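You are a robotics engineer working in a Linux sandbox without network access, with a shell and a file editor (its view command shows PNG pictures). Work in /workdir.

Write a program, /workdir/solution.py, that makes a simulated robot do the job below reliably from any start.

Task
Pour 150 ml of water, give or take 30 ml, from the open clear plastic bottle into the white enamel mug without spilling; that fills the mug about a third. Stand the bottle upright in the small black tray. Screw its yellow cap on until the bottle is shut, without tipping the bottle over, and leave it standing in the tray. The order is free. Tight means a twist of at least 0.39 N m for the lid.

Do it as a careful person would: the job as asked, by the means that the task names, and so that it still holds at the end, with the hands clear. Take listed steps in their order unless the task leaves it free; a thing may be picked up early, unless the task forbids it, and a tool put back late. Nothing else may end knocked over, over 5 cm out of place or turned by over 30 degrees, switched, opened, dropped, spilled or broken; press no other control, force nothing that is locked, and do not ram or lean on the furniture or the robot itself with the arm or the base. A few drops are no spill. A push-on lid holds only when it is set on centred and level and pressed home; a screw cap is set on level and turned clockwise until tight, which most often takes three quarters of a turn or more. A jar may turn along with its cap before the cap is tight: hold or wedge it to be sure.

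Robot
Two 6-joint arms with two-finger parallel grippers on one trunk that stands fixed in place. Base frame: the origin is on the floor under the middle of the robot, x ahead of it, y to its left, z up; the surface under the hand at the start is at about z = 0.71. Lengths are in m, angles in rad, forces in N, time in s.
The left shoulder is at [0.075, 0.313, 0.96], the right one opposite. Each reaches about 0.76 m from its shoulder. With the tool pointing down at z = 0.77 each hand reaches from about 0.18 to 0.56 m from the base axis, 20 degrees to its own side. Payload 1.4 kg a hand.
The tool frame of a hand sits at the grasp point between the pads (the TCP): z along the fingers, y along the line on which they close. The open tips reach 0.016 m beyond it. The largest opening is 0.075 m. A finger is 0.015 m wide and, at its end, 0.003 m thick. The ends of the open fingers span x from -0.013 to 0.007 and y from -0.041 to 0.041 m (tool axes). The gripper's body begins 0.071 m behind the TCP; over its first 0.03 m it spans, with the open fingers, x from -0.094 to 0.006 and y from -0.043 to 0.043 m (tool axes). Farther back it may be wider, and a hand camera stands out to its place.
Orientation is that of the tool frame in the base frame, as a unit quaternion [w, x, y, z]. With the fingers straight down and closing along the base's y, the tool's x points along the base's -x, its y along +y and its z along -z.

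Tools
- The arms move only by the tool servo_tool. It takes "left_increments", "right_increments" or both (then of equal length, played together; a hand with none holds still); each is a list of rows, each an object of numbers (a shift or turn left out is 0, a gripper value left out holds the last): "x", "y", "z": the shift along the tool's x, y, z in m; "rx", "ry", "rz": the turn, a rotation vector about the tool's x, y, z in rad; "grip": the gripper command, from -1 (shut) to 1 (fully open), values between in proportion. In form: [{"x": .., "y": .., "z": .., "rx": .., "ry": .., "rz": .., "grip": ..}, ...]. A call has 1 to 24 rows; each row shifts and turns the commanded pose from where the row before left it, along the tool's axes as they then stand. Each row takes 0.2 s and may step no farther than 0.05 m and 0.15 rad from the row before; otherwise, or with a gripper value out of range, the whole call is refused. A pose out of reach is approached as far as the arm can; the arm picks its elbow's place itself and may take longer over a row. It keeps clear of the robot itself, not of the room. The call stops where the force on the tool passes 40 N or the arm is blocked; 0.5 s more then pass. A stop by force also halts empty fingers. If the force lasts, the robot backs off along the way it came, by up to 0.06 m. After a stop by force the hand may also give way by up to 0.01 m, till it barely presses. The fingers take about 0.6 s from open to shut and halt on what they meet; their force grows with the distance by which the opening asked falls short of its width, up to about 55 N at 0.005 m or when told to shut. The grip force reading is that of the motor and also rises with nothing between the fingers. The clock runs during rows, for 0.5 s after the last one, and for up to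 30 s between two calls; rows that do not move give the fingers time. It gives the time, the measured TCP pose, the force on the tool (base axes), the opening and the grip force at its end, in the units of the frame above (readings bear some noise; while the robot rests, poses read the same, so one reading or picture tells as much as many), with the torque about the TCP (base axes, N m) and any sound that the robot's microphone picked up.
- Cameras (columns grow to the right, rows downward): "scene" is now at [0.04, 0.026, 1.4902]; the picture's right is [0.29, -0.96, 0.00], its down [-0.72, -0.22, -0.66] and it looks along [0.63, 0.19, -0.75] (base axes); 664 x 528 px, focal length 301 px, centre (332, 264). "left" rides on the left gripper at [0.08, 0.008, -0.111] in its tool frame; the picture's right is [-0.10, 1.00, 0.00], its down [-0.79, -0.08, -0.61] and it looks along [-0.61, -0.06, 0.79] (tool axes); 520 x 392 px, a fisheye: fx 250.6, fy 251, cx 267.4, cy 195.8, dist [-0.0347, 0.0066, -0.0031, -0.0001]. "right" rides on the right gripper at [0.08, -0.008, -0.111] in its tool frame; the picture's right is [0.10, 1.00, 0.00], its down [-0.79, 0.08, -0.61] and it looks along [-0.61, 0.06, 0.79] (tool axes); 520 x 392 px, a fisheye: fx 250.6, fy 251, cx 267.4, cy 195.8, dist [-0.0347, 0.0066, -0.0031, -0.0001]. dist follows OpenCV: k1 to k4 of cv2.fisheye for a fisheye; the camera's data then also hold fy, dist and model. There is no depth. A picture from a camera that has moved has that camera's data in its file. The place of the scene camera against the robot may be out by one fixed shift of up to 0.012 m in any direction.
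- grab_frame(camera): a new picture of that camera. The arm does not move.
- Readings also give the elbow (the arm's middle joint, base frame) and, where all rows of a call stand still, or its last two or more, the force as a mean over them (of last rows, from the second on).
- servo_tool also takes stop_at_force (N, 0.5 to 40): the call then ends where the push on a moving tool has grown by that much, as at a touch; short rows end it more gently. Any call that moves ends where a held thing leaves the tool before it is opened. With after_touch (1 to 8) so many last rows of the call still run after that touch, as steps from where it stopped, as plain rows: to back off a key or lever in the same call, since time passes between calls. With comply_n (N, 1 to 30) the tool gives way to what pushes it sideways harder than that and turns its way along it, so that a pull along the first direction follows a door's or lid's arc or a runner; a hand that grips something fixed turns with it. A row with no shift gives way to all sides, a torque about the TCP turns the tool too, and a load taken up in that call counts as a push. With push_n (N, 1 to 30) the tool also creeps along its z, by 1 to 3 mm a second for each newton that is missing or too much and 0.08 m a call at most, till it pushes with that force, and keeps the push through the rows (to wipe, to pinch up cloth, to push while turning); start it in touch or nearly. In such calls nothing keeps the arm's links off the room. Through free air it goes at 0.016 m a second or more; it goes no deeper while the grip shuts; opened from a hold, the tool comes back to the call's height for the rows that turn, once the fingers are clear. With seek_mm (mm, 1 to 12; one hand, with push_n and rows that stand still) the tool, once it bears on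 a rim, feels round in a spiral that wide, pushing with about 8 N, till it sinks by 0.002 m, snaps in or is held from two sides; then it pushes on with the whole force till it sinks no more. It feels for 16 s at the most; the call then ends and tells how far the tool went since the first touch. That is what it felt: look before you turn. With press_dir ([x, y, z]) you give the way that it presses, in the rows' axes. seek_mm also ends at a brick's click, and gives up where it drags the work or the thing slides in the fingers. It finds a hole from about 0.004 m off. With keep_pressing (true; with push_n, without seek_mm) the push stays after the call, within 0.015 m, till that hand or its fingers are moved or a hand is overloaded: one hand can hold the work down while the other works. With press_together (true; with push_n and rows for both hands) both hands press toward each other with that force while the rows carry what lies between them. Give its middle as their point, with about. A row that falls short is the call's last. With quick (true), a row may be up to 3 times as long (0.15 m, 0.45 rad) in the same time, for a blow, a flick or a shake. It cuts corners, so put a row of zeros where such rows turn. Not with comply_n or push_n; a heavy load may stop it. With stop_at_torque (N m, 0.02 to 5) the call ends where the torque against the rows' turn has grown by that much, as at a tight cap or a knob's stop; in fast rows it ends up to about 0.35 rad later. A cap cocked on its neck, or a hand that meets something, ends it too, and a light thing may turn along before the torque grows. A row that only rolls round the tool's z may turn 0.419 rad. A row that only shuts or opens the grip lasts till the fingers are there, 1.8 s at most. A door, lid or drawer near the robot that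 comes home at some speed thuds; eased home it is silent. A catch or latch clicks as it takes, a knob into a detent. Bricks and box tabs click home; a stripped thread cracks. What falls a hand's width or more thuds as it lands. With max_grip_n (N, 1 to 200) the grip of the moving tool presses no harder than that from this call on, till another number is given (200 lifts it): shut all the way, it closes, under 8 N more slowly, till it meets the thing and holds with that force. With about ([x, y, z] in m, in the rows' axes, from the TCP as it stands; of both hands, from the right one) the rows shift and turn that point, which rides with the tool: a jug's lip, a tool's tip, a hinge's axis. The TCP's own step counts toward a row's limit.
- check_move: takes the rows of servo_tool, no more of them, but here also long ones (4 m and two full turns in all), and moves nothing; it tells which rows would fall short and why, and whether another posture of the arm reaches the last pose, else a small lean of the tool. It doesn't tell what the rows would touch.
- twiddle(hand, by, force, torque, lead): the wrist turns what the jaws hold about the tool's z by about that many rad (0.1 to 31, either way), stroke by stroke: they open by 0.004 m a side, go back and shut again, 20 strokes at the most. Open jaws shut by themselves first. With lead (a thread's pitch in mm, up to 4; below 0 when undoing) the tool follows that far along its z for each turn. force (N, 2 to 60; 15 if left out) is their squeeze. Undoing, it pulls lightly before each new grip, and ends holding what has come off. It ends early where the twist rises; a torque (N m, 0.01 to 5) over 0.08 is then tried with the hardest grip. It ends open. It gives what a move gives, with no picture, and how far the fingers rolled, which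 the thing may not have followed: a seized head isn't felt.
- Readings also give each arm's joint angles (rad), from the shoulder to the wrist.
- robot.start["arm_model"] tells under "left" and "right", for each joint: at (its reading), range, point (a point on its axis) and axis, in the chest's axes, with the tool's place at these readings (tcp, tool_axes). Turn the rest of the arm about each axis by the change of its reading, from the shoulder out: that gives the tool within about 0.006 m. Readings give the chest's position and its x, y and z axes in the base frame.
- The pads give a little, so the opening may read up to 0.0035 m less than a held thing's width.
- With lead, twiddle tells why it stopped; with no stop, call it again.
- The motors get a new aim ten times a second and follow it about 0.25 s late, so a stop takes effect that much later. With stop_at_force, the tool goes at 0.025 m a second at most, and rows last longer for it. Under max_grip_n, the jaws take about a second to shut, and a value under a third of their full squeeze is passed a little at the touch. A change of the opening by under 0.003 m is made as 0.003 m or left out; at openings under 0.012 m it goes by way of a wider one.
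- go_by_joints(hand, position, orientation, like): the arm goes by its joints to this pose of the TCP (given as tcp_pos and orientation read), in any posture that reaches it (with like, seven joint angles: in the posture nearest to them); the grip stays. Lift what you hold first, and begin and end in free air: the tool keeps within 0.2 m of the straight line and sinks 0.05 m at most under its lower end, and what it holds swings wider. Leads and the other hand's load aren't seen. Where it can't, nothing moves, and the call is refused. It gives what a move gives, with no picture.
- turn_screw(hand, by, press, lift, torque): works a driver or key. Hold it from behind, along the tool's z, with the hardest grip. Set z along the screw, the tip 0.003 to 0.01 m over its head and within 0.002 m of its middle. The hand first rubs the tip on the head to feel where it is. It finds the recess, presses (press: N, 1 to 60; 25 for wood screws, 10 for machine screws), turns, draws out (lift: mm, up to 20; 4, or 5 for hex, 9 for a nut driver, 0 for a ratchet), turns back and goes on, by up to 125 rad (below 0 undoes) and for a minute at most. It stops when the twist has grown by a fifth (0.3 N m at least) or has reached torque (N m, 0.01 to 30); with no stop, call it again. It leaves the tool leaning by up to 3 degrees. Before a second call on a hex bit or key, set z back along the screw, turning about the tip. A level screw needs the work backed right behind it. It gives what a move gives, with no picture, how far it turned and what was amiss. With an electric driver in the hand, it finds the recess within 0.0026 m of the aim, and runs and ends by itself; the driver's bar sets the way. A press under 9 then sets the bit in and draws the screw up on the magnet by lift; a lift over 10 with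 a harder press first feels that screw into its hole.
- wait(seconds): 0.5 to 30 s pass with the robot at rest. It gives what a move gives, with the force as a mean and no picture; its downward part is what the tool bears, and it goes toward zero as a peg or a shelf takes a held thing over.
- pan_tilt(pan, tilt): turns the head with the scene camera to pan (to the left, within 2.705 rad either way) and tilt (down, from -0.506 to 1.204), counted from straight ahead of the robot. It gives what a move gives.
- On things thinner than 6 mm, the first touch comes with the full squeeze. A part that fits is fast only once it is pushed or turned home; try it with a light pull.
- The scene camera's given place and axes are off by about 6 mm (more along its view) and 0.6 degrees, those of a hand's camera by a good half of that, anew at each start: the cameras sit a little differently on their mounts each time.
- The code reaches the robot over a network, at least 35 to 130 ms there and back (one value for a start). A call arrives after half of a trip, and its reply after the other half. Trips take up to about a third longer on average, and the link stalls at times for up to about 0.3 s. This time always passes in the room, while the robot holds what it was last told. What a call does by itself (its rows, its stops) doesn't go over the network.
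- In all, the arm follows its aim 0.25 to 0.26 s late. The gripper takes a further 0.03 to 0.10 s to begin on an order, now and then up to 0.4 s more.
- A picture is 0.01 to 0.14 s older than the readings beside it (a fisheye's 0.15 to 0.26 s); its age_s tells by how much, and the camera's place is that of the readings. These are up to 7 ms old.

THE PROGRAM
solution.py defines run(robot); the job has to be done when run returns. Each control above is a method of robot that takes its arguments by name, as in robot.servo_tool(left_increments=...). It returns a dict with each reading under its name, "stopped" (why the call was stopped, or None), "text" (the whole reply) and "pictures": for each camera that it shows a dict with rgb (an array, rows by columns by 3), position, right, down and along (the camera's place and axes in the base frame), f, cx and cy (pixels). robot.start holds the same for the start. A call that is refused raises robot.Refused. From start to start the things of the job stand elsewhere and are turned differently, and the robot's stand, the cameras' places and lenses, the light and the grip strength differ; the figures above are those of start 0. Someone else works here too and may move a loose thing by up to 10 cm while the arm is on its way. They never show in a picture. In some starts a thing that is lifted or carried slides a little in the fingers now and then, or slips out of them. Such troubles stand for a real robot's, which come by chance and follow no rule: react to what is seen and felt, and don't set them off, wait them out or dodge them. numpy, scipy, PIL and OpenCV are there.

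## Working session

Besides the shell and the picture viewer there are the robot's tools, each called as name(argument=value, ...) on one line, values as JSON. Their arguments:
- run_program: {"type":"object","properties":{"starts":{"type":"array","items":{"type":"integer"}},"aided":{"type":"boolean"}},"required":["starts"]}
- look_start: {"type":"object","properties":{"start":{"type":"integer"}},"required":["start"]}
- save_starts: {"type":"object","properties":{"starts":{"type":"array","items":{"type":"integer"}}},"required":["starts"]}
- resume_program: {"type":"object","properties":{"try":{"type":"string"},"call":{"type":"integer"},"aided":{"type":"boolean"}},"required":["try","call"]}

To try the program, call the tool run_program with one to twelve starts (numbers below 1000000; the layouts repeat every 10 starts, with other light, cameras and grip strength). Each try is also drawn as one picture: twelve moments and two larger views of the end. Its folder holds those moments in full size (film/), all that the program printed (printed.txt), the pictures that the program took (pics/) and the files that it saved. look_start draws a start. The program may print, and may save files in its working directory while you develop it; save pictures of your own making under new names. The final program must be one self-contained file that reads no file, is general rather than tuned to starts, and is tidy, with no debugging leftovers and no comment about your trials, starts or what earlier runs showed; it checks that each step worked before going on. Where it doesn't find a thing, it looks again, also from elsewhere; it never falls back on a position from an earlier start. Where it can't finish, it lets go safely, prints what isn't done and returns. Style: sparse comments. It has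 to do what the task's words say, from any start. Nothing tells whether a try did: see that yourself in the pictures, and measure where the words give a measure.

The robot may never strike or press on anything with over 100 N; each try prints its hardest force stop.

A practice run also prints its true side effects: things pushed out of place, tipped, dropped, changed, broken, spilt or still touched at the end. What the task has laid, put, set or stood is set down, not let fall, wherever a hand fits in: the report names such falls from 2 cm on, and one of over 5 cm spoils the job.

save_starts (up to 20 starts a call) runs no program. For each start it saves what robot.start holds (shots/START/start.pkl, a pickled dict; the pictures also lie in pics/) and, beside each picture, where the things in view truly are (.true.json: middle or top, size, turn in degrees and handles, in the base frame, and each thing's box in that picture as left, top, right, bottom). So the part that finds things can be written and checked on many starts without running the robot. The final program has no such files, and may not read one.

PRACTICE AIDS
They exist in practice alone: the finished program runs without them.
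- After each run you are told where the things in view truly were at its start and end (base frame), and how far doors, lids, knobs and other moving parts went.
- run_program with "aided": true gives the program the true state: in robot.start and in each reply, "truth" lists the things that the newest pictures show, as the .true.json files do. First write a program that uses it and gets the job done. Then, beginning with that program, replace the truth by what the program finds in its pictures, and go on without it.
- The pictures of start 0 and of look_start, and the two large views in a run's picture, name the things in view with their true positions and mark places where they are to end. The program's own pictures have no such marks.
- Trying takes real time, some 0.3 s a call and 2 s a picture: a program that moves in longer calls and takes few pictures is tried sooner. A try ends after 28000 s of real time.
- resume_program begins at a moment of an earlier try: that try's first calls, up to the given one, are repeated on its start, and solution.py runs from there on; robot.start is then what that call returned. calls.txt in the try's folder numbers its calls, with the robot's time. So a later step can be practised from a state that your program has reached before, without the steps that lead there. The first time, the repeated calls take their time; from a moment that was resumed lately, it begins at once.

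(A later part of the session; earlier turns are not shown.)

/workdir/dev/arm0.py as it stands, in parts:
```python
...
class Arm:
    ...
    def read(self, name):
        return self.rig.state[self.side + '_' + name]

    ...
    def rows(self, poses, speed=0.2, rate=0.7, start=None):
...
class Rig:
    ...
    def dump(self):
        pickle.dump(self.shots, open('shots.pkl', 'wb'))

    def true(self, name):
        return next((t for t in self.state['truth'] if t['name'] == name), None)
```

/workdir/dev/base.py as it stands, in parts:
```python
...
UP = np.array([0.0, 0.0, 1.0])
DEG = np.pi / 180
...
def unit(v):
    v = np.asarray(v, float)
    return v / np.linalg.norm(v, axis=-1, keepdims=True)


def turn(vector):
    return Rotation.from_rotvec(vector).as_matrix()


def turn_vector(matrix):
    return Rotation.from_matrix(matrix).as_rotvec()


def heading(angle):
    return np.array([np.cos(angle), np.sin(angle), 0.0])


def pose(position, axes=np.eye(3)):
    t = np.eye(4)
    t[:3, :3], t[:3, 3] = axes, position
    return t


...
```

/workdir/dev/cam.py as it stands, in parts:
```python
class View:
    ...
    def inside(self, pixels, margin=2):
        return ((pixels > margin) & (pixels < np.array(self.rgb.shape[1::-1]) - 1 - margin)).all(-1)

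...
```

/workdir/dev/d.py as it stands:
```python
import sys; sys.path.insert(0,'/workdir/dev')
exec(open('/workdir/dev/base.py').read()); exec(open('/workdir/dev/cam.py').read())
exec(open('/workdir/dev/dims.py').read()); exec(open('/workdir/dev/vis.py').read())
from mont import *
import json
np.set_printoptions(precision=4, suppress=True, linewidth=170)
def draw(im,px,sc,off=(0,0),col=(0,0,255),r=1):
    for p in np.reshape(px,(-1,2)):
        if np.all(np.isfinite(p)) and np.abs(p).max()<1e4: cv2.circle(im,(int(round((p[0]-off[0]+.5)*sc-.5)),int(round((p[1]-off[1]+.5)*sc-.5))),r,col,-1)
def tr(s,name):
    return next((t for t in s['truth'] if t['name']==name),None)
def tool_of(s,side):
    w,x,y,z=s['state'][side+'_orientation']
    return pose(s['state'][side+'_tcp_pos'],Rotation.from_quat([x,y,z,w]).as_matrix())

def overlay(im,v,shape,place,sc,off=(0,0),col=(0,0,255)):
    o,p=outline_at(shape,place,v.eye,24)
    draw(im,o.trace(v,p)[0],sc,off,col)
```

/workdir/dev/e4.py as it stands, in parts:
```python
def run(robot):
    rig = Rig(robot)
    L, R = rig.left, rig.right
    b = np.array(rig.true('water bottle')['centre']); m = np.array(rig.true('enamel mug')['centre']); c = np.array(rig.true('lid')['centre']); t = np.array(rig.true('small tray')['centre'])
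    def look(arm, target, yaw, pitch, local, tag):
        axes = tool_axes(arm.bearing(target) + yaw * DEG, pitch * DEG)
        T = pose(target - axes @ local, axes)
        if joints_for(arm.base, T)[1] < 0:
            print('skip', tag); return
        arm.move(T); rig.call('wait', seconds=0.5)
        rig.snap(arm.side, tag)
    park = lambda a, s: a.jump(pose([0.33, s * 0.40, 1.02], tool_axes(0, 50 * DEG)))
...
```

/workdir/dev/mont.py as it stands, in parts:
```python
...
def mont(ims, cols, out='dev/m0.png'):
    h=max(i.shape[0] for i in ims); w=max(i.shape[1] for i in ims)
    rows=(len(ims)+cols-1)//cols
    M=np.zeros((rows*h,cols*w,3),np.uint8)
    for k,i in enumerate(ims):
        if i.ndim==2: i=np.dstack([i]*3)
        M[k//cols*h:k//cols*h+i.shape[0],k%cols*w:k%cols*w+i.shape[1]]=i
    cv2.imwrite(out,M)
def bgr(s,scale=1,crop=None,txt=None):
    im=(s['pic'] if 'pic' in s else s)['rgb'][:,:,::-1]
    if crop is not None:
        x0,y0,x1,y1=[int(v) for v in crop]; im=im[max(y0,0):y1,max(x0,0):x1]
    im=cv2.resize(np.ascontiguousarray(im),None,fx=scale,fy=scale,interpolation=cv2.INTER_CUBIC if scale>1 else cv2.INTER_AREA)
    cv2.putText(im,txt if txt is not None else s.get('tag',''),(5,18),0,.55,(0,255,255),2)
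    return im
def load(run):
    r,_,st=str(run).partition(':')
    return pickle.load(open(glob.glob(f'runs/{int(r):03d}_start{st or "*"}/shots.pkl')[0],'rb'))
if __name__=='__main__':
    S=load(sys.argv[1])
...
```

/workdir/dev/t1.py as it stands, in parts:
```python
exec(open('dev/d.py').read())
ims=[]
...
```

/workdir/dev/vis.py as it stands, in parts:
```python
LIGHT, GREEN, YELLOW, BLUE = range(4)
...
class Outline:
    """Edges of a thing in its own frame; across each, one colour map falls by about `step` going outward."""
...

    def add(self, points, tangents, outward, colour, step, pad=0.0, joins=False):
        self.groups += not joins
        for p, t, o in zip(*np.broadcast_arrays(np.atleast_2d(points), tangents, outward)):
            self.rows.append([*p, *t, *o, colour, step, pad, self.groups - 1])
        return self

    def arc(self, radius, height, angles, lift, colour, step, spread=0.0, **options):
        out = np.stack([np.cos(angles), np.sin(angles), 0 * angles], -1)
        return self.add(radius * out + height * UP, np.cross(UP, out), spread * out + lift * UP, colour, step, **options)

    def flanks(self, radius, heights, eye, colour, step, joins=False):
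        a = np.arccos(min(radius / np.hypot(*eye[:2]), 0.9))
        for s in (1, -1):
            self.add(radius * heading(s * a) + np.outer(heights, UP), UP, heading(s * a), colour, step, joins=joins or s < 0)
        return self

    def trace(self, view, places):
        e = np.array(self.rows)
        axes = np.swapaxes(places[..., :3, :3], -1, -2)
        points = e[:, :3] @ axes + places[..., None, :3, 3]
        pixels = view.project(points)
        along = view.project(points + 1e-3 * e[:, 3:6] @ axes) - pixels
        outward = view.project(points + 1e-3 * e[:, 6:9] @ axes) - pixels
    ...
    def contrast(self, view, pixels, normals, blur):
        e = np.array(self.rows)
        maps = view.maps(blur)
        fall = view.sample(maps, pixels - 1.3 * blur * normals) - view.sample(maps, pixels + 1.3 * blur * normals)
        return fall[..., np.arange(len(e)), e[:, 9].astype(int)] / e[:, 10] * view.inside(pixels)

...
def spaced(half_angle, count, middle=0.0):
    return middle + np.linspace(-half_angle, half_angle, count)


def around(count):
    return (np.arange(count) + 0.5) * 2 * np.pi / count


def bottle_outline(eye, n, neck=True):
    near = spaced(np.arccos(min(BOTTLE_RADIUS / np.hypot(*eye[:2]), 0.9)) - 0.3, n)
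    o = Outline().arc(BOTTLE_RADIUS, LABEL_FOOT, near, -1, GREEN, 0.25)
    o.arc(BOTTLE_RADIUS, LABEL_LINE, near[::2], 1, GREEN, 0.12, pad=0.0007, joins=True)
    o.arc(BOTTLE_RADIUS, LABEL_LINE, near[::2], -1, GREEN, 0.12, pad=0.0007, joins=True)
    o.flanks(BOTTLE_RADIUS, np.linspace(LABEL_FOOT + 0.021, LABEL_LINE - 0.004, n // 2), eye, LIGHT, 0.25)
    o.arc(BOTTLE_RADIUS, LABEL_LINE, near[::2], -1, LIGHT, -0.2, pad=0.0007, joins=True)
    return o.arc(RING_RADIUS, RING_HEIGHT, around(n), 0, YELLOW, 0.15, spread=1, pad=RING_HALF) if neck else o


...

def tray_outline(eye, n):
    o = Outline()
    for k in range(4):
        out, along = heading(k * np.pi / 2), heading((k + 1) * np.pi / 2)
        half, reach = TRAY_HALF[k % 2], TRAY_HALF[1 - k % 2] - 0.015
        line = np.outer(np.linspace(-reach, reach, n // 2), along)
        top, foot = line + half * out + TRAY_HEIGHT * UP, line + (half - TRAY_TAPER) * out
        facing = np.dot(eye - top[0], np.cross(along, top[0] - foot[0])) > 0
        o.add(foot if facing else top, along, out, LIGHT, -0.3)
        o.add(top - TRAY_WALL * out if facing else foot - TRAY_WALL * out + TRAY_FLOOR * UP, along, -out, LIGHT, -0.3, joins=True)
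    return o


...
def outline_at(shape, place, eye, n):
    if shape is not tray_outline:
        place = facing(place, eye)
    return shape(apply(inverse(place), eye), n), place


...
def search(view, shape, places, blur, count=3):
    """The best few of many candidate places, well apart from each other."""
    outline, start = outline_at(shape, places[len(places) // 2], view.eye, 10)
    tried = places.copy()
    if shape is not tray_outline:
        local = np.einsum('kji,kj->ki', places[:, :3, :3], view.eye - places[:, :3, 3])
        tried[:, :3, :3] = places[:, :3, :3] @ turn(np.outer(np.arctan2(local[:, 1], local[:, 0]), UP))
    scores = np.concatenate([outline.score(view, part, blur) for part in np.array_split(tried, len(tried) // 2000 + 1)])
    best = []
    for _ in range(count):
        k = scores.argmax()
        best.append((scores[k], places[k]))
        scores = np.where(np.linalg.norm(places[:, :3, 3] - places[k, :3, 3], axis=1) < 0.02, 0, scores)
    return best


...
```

View /workdir/dev/m0.png

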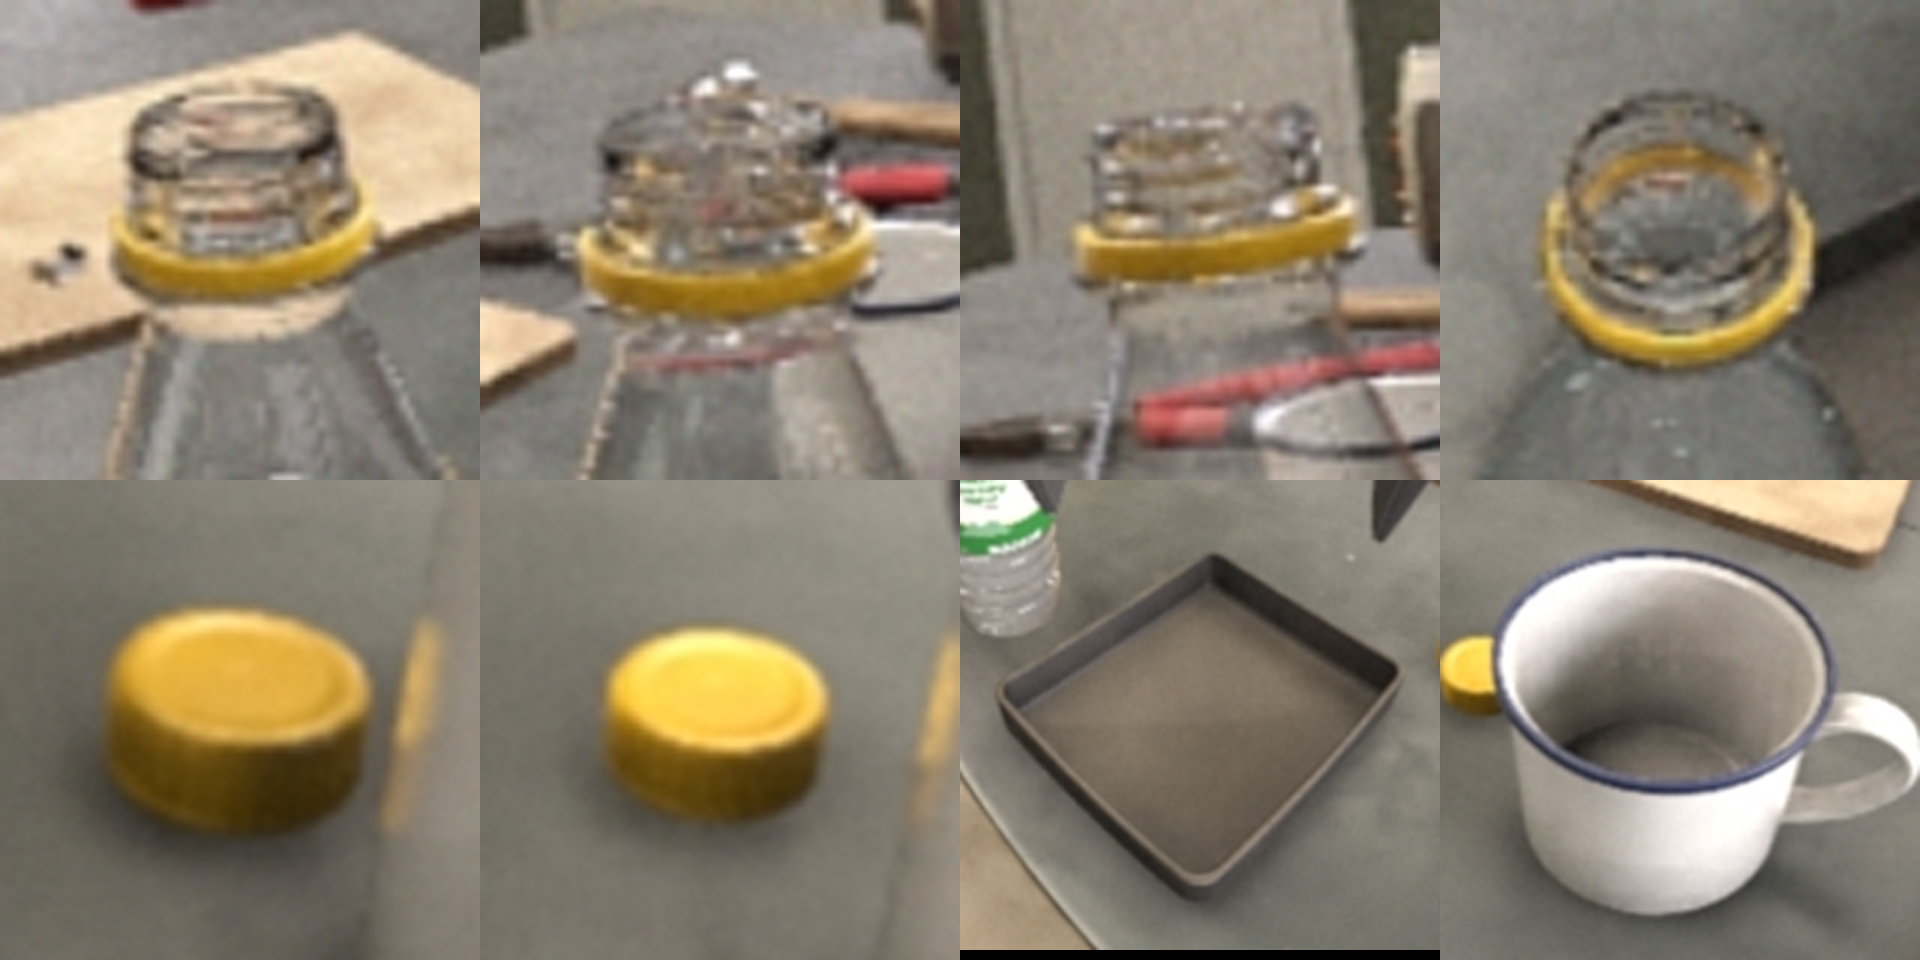

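```bash
cd /workdir; python3 - <<'EOF'
s=open('dev/vis.py').read()
a=s.index("    def add(self"); b=s.index("    def flanks")
s=s[:a]+'''    def add(self, points, tangents, outward, colour, step, pad=0.0, joins=False):
        self.groups += not joins
        pads = np.broadcast_to(pad, len(points))
        for p, t, o, w in zip(*np.broadcast_arrays(points, tangents, outward), pads):
            self.rows.append([*p, *t, *o, colour, step, w, self.groups - 1])
        return self

    def arc(self, radius, height, angles, lift, colour, step, joins=False):
        out = heading(angles)
        return self.add(radius * out + height * UP, np.cross(UP, out), lift * UP, colour, step, joins=joins)

    def band(self, radius, height, angles, eye, half, sides, colour, step, joins=False):
        """A thin hoop, `half` being half its thickness and half its height; side 1 is its outer edge in the picture."""
        out = heading(angles)
        points, tangents = radius * out + height * UP, np.cross(UP, out)
        across = unit(np.cross(tangents, eye - points)) * (1 if eye[2] > height else -1)
        pad = np.hypot(half[0] * (across * out).sum(1), half[1] * across[:, 2])
        for k, side in enumerate(sides):
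            self.add(points, tangents, side * across, colour, step, pad, joins or k > 0)
        return self

'''+s[b:]
a=s.index("def bottle_outline"); b=s.index("def tray_outline")
s=s[:a]+'''def ring_outline(eye, n):
    o = Outline().band(RING_RADIUS, RING_HEIGHT, spaced(1.25, n // 2), eye, RING_HALF, (1, -1), YELLOW, 0.25)
    if abs(eye[2] - RING_HEIGHT) < 0.35 * np.hypot(*eye[:2]):
        return o.flanks(RING_RADIUS + RING_HALF[0], RING_HEIGHT + spaced(0.0008, n // 6 + 1), eye, YELLOW, 0.15, joins=True)
    ends = np.r_[spaced(0.3, n // 6 + 1, 1.6), spaced(0.3, n // 6 + 1, -1.6)]
    return o.band(RING_RADIUS, RING_HEIGHT, ends, eye, RING_HALF, (1,), YELLOW, 0.15, joins=True)


def label_outline(eye, n, o=None):
    near = spaced(np.arccos(min(BOTTLE_RADIUS / np.hypot(*eye[:2]), 0.9)) - 0.3, n)
    o = (o or Outline()).arc(BOTTLE_RADIUS, LABEL_FOOT, near, -1, GREEN, 0.2)
    o.band(BOTTLE_RADIUS, LABEL_LINE, near[::2], eye, (0, 0.0007), (1, -1), GREEN, 0.1, joins=True)
    return o.flanks(BOTTLE_RADIUS, np.linspace(LABEL_FOOT + 0.021, LABEL_LINE - 0.004, n // 2), eye, LIGHT, 0.25)


def bottle_outline(eye, n):
    return label_outline(eye, n, ring_outline(eye, n))


def mug_outline(eye, n):
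    rim = MUG_RIM, MUG_HEIGHT - RIM_HALF
    o = Outline().band(*rim, around(n), eye, (RIM_HALF, RIM_HALF), (-1,), LIGHT, -0.25)
    o.band(*rim, spaced(1.0, n // 2), eye, (RIM_HALF, RIM_HALF), (1,), LIGHT, -0.25, joins=True)
    o.band(*rim, around(n), eye, (RIM_HALF, RIM_HALF), (1, -1), BLUE, 0.04)
    return o.flanks(MUG_WALL, np.linspace(0.02, 0.055, n // 4 + 1), eye, LIGHT, 0.2)


def cap_outline(eye, n):
    o = Outline().flanks(CAP_RADIUS, np.linspace(0.003, CAP_HEIGHT - 0.004, n // 4 + 1), eye, YELLOW, 0.3)
    o.arc(CAP_RADIUS, 0, spaced(1.1, n // 2, 0 if eye[2] > 0 else np.pi), -1, YELLOW, 0.3)
    return o.arc(CAP_TOP, CAP_HEIGHT, spaced(1.1, n // 2, np.pi if eye[2] > CAP_HEIGHT else 0), 1, YELLOW, 0.3)


'''+s[b:]
open('dev/vis.py','w').write(s)
s=open('dev/base.py').read()
s=s.replace("return np.array([np.cos(angle), np.sin(angle), 0.0])","return np.stack([np.cos(angle), np.sin(angle), 0.0 * angle], -1)")
open('dev/base.py','w').write(s)
EOF
cat > dev/dims.py <<'EOF'

TABLE = 0.71
BOTTLE_RADIUS, BOTTLE_HEIGHT, LABEL_FOOT, LABEL_LINE = 0.032, 0.213, 0.060, 0.110
RING_RADIUS, RING_HEIGHT, RING_HALF = 0.015, 0.197, (0.0006, 0.002)
MUG_RIM, RIM_HALF, MUG_WALL, MUG_HEIGHT = 0.0415, 0.0015, 0.039, 0.08
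CAP_RADIUS, CAP_TOP, CAP_HEIGHT = 0.016, 0.014, 0.013
TRAY_HALF, TRAY_HEIGHT, TRAY_TAPER, TRAY_WALL, TRAY_FLOOR = (0.075, 0.065), 0.03, 0.006, 0.003, 0.003
EOF
cat > dev/cal.py <<'EOF'
exec(open('dev/d.py').read())
def true_places(T):
    P={}
    for t in T:
        c=np.array(t.get('centre',[0,0,0]))*[1,1,0]+TABLE*UP
        if t['name']=='water bottle': P['bottle']=pose(c)
        if t['name']=='lid': P['cap']=pose(c)
        if t['name']=='enamel mug': P['mug']=pose(c-0.016*heading(t['yaw']*DEG))
        if t['name']=='small tray': P['tray']=pose(c,turn(t['yaw']*DEG*UP))
    return P
SH=dict(bottle=bottle_outline,cap=cap_outline,mug=mug_outline,tray=tray_outline)
def moved_cam(p0,x): return pose(p0[:3,3]+x[:3]*.01,turn(x[3:]*.05)@p0[:3,:3])
def measure(v,P,reach):
    M=[]
    for k,pl in P.items():
        o,st=outline_at(SH[k],pl,v.eye,24)
        px,n=o.trace(v,st)
        if v.inside(px).mean()<.3: continue
        steps=np.arange(-reach,reach+.01,.25)
        c=o.contrast(v,px+steps[:,None,None]*n,n,.7 if reach<4 else 1.2)
        pk=(c*np.exp(-.3*(steps[:,None]/reach)**2)).argmax(0); ix=np.arange(len(pk))
        lobe=np.maximum(c-.75*c[pk,ix],0)*(np.abs(steps[:,None]-steps[pk])<=1.5)+1e-9
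        f=px+((lobe*steps[:,None]).sum(0)/lobe.sum(0))[:,None]*n
        w=np.clip(1.4*c[pk,ix]-.4,0,1)*(pk>0)*(pk<len(steps)-1)
        M.append((k,pl,f,n,w,v.eye.copy()))
    return M
def resid(v,M,soft,cache=None):
    out=[]
    for j,(k,pl,f,n,w,eye) in enumerate(M):
        o,st=cache[j] if cache else outline_at(SH[k],pl,eye,24)
        e=((o.trace(v,st)[0]-f)*n).sum(-1)
        out.append(w*np.sign(e)*soft*np.sqrt(np.log1p((e/soft)**2)))
    return np.concatenate(out)
def cam_fit(v,P,reaches,p_read):
    for reach in reaches:
        M=measure(v,P,reach); p0=v.place; cache=[outline_at(SH[m[0]],m[1],m[5],24) for m in M]
        def f(x):
            v.place=moved_cam(p0,x)
            return np.r_[resid(v,M,max(.25*reach,.5),cache),(v.eye-p_read[:3,3])/.015,turn_vector(v.place[:3,:3]@p_read[:3,:3].T)/.07]
        v.place=moved_cam(p0,least_squares(f,np.zeros(6),method='lm').x)
    return M
def cam_init(v,P):
    p0=v.place; best=(-1,)
    cache=[outline_at(SH[k],pl,v.eye,10) for k,pl in P.items()]
    tr0=[o.trace(v,st) for o,st in cache]
    rng=np.random.default_rng(0)
    X=np.c_[rng.normal(size=(12000,3))*.6,rng.normal(size=(12000,3))*.6]
    for it in range(4):
        D=np.tile(np.eye(4),(len(X),1,1)); Rr=turn(X[:,3:]*.05)
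        D[:,:3,:3]=np.swapaxes(Rr,1,2); D[:,:3,3]=p0[:3,3]-np.einsum('kji,kj->ki',Rr,p0[:3,3]+X[:,:3]*.01)
        sc=sum(np.tanh(o.contrast(v,*o.trace(v,D@st),[2.5,2,1.5,1.2][it])).sum(-1) for o,st in cache)
        top=X[np.argsort(-sc)[:20]]
        X=np.r_[top,np.repeat(top,100,0)+rng.normal(size=(2000,6))*.2/(it+1)]
    v.place=moved_cam(p0,top[0])
if __name__=='__main__':
    D=[]
    for run,idx in (('3',[1,3,5,7,2,9,10,11]),('6:6',range(1,16)),('6:10',range(1,13))):
        S=load(run); P=true_places(json.load(open(f"shots/{run.partition(':')[2] or 0}/pics/000_scene.true.json"))['things'])
        for i in idx:
            s=S[i]; v=View(s['pic']); pr=v.place
            cam_init(v,P); M=cam_fit(v,P,(5,3,2),pr)
            D.append((run,i,s,v,pr,P))
    pickle.dump([(r,i,v.place) for r,i,s,v,pr,P in D],open('dev/cal.pkl','wb'))
    ims=[]
    for run,i,s,v,pr,P in D:
        im=bgr(s,.75,(0,0,520,260),f'{run} {i}')
        for k in P: overlay(im,v,SH[k],P[k],.75)
        ims.append(im)
    mont(ims,5)
EOF
time python3 dev/cal.py
```

```text
real	0m46.952s
user	0m45.509s
sys	0m2.101s
```

View /workdir/dev/m0.png

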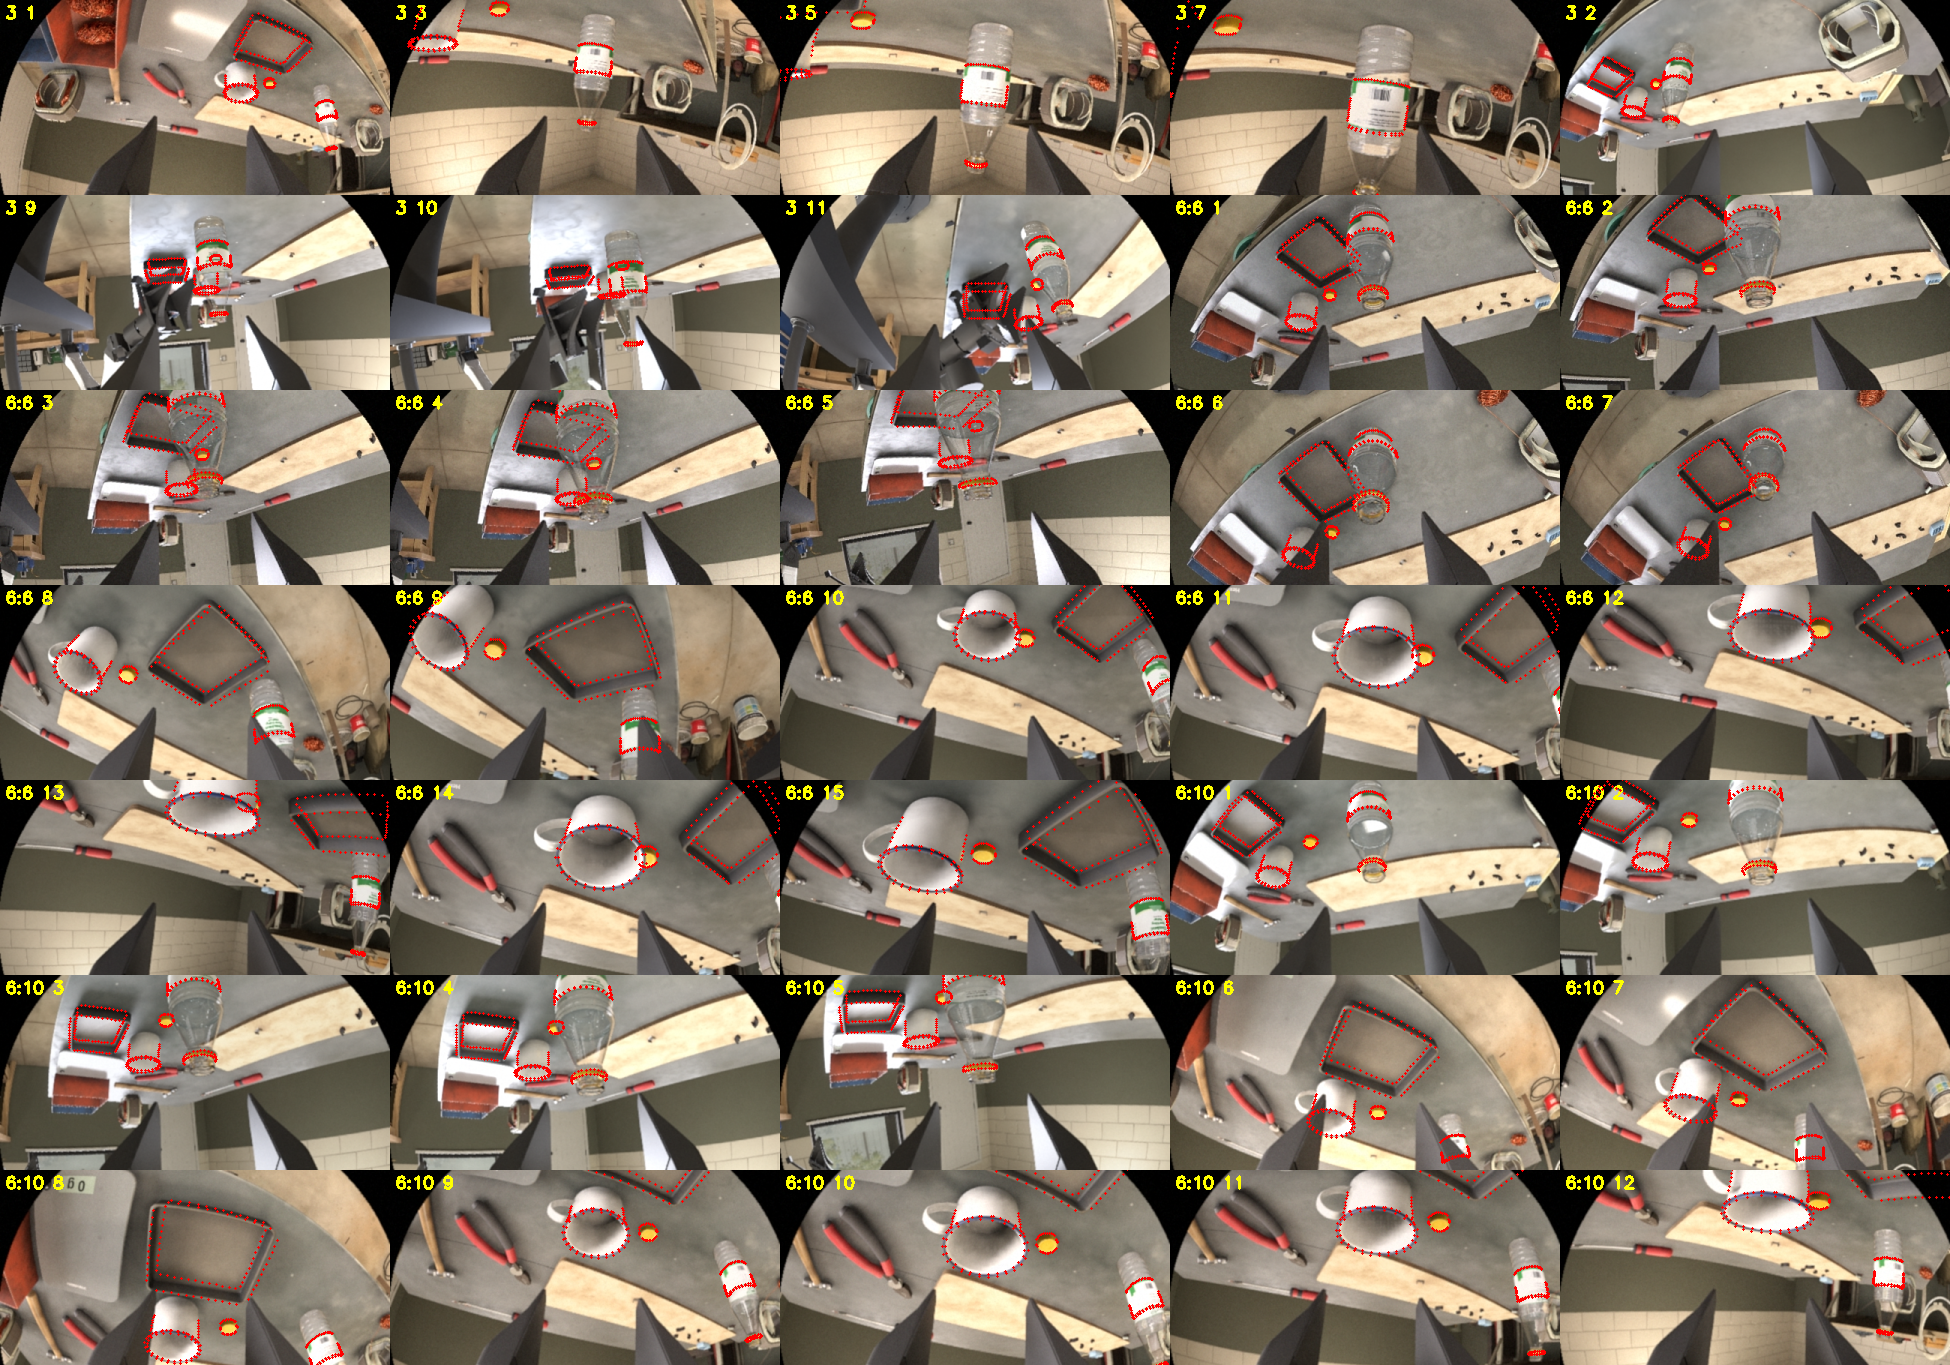

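```bash
cd /workdir; ls; ls dev; wc -l dev/*.py; cat dev/base.py dev/dims.py dev/cam.py
```

```text
dev
pics
runs
shots
solution.py
start0
arm0.py
base.py
cal.pkl
cal.py
cam.py
d.py
dims.py
e1.py
e2.py
e3.py
e4.py
kin0.py
m0.png
m1.png
mont.py
reach.py
t1.py
vis.py
   76 dev/arm0.py
   92 dev/base.py
   69 dev/cal.py
   60 dev/cam.py
   18 dev/d.py
    7 dev/dims.py
   25 dev/e1.py
   71 dev/e2.py
   22 dev/e3.py
   31 dev/e4.py
   19 dev/kin0.py
   26 dev/mont.py
   34 dev/reach.py
   23 dev/t1.py
  193 dev/vis.py
  766 total
import time
import cv2
import numpy as np
from scipy import ndimage
from scipy.optimize import least_squares
from scipy.spatial.transform import Rotation

UP = np.array([0.0, 0.0, 1.0])
DEG = np.pi / 180
LEVEL_TOOL = np.array([[0.0, 0.0, 1.0], [0.0, 1.0, 0.0], [-1.0, 0.0, 0.0]])

SHOULDER, UPPER_ARM, FOREARM, WRIST = 0.02, 0.264, (0.245, 0.06), 0.074
HAND = np.array([0.044, 0.0, 0.1663])
JOINT_LOW = np.array([-2.5, -1.536, 0.035, -1.536, -1.536, -2.059])
JOINT_HIGH = np.array([2.5, 2.059, 3.054, 1.536, 1.536, 2.059])


def unit(v):
    v = np.asarray(v, float)
    return v / np.linalg.norm(v, axis=-1, keepdims=True)


def turn(vector):
    return Rotation.from_rotvec(vector).as_matrix()


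def turn_vector(matrix):
    return Rotation.from_matrix(matrix).as_rotvec()


def heading(angle):
    return np.stack([np.cos(angle), np.sin(angle), 0.0 * angle], -1)


def pose(position, axes=np.eye(3)):
    t = np.eye(4)
    t[:3, :3], t[:3, 3] = axes, position
    return t


def apply(t, points):
    return np.asarray(points) @ t[:3, :3].T + t[:3, 3]


def inverse(t):
    return pose(-t[:3, :3].T @ t[:3, 3], t[:3, :3].T)


def shifted(t, shift):
    return pose(t[:3, 3] + shift, t[:3, :3])


def turned_about(t, point, vector):
    r = turn(vector)
    return pose(point + r @ (t[:3, 3] - point), r @ t[:3, :3])


def tool_axes(yaw, pitch, roll=0.0):
    return turn(yaw * UP) @ turn([0, pitch, 0]) @ turn([roll, 0, 0]) @ LEVEL_TOOL


def blend(a, b, s):
    r = a[:3, :3] @ turn(s * turn_vector(a[:3, :3].T @ b[:3, :3]))
    return pose((1 - s) * a[:3, 3] + s * b[:3, 3], r)


def joints_for(base, t):
    w = t[:3, 3] - t[:3, :3] @ HAND - base
    yaw = np.arctan2(w[1], w[0])
    m = turn(-yaw * UP) @ t[:3, :3] @ LEVEL_TOOL.T
    pitch, swing, roll = np.arctan2(-m[2, 0], m[0, 0]), np.arcsin(np.clip(m[1, 0], -1, 1)), np.arctan2(-m[1, 2], m[1, 1])
    out, up = np.hypot(w[0], w[1]) - SHOULDER - WRIST * np.cos(pitch), w[2] + WRIST * np.sin(pitch)
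    span, fore = np.hypot(out, up), np.hypot(*FOREARM)
    slack = UPPER_ARM + fore - span
    span = np.clip(span, 0.02, UPPER_ARM + fore)
    at_shoulder = np.arccos(np.clip((UPPER_ARM ** 2 + span ** 2 - fore ** 2) / (2 * UPPER_ARM * span), -1, 1))
    at_elbow = np.arccos(np.clip((UPPER_ARM ** 2 + fore ** 2 - span ** 2) / (2 * UPPER_ARM * fore), -1, 1))
    lean = np.arctan2(out, up) - at_shoulder
    elbow = np.pi - at_elbow + np.arctan2(FOREARM[1], FOREARM[0])
    q = np.array([yaw, lean, elbow, pitch - (lean + elbow - np.pi / 2), swing, roll])
    return q, min(slack, 0.1 * np.min(q - JOINT_LOW), 0.1 * np.min(JOINT_HIGH - q))


def chain(base, q):
    t = pose(base, turn(q[0] * UP)) @ pose([SHOULDER, 0, 0], turn([0, q[1], 0]))
    frames = [t]
    for offset, vector in (([0, 0, UPPER_ARM], [0, q[2] - np.pi / 2, 0]), ([FOREARM[0], 0, FOREARM[1]], [0, q[3], 0]),
                           ([WRIST, 0, 0], [0, 0, q[4]]), ([0, 0, 0], [q[5], 0, 0])):
        t = t @ pose(offset, turn(vector))
        frames.append(t)
    frames.append(t @ pose(LEVEL_TOOL @ HAND, LEVEL_TOOL))
    return frames

TABLE = 0.71
BOTTLE_RADIUS, BOTTLE_HEIGHT, LABEL_FOOT, LABEL_LINE = 0.032, 0.213, 0.060, 0.110
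RING_RADIUS, RING_HEIGHT, RING_HALF = 0.015, 0.197, (0.0006, 0.002)
MUG_RIM, RIM_HALF, MUG_WALL, MUG_HEIGHT = 0.0415, 0.0015, 0.039, 0.08
CAP_RADIUS, CAP_TOP, CAP_HEIGHT = 0.016, 0.014, 0.013
TRAY_HALF, TRAY_HEIGHT, TRAY_TAPER, TRAY_WALL, TRAY_FLOOR = (0.075, 0.065), 0.03, 0.006, 0.003, 0.003


class View:
    def __init__(self, picture, place=None):
        self.rgb = picture['rgb']
        axes = np.array([picture['right'], picture['down'], picture['along']], float).T
        self.place = pose(picture['position'], Rotation.from_matrix(axes).as_matrix()) if place is None else place
        self.focal = np.array([picture['f'], picture.get('fy', picture['f'])], float)
        self.centre = np.array([picture['cx'], picture['cy']], float) - 0.5
        self.dist = np.array(picture['dist'], float) if picture.get('model') == 'fisheye' else None
        self.cache = {}

    def maps(self, blur):
        if blur not in self.cache:
            self.cache[blur] = colour_maps(self.rgb, blur)
        return self.cache[blur]

    def inside(self, pixels, margin=2):
        return ((pixels > margin) & (pixels < np.array(self.rgb.shape[1::-1]) - 1 - margin)).all(-1)

    @property
    def eye(self):
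        return self.place[:3, 3]

    def bend(self, angle):
        a2 = angle * angle
        return angle * (1 + a2 * (self.dist[0] + a2 * (self.dist[1] + a2 * (self.dist[2] + a2 * self.dist[3]))))

    def project(self, points):
        p = (np.asarray(points) - self.eye) @ self.place[:3, :3]
        if self.dist is None:
            return p[..., :2] / np.maximum(p[..., 2:], 1e-3) * self.focal + self.centre
        r = np.maximum(np.linalg.norm(p[..., :2], axis=-1, keepdims=True), 1e-9)
        return p[..., :2] / r * self.bend(np.minimum(np.arctan2(r, p[..., 2:]), 1.6)) * self.focal + self.centre

    def rays(self, pixels):
        m = (np.asarray(pixels, float) - self.centre) / self.focal
        if self.dist is None:
            return unit(np.concatenate([m, np.ones_like(m[..., :1])], -1)) @ self.place[:3, :3].T
        r = np.maximum(np.linalg.norm(m, axis=-1, keepdims=True), 1e-9)
        angle = r.copy()
        for _ in range(8):
            angle = angle + r - self.bend(angle)
        return np.concatenate([m / r * np.sin(angle), np.cos(angle)], -1) @ self.place[:3, :3].T

    def on_level(self, pixels, height):
        d = self.rays(pixels)
        return self.eye + d * (height - self.eye[2]) / np.minimum(d[..., 2:], -1e-3)

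    def sample(self, image, pixels):
        p = np.asarray(pixels, np.float32).reshape(-1, 2)
        pad = -len(p) % 1024
        grid = np.concatenate([p, np.zeros((pad, 2), np.float32)]).reshape(-1, 1024, 2)
        out = cv2.remap(image, grid, None, cv2.INTER_LINEAR, borderMode=cv2.BORDER_REPLICATE)
        return out.reshape(-1, *image.shape[2:])[:len(p)].reshape(*np.shape(pixels)[:-1], *image.shape[2:])


def circle(radius, height, count=48):
    a = np.arange(count) * 2 * np.pi / count
    return np.stack([radius * np.cos(a), radius * np.sin(a), np.full(count, float(height))], -1)
```

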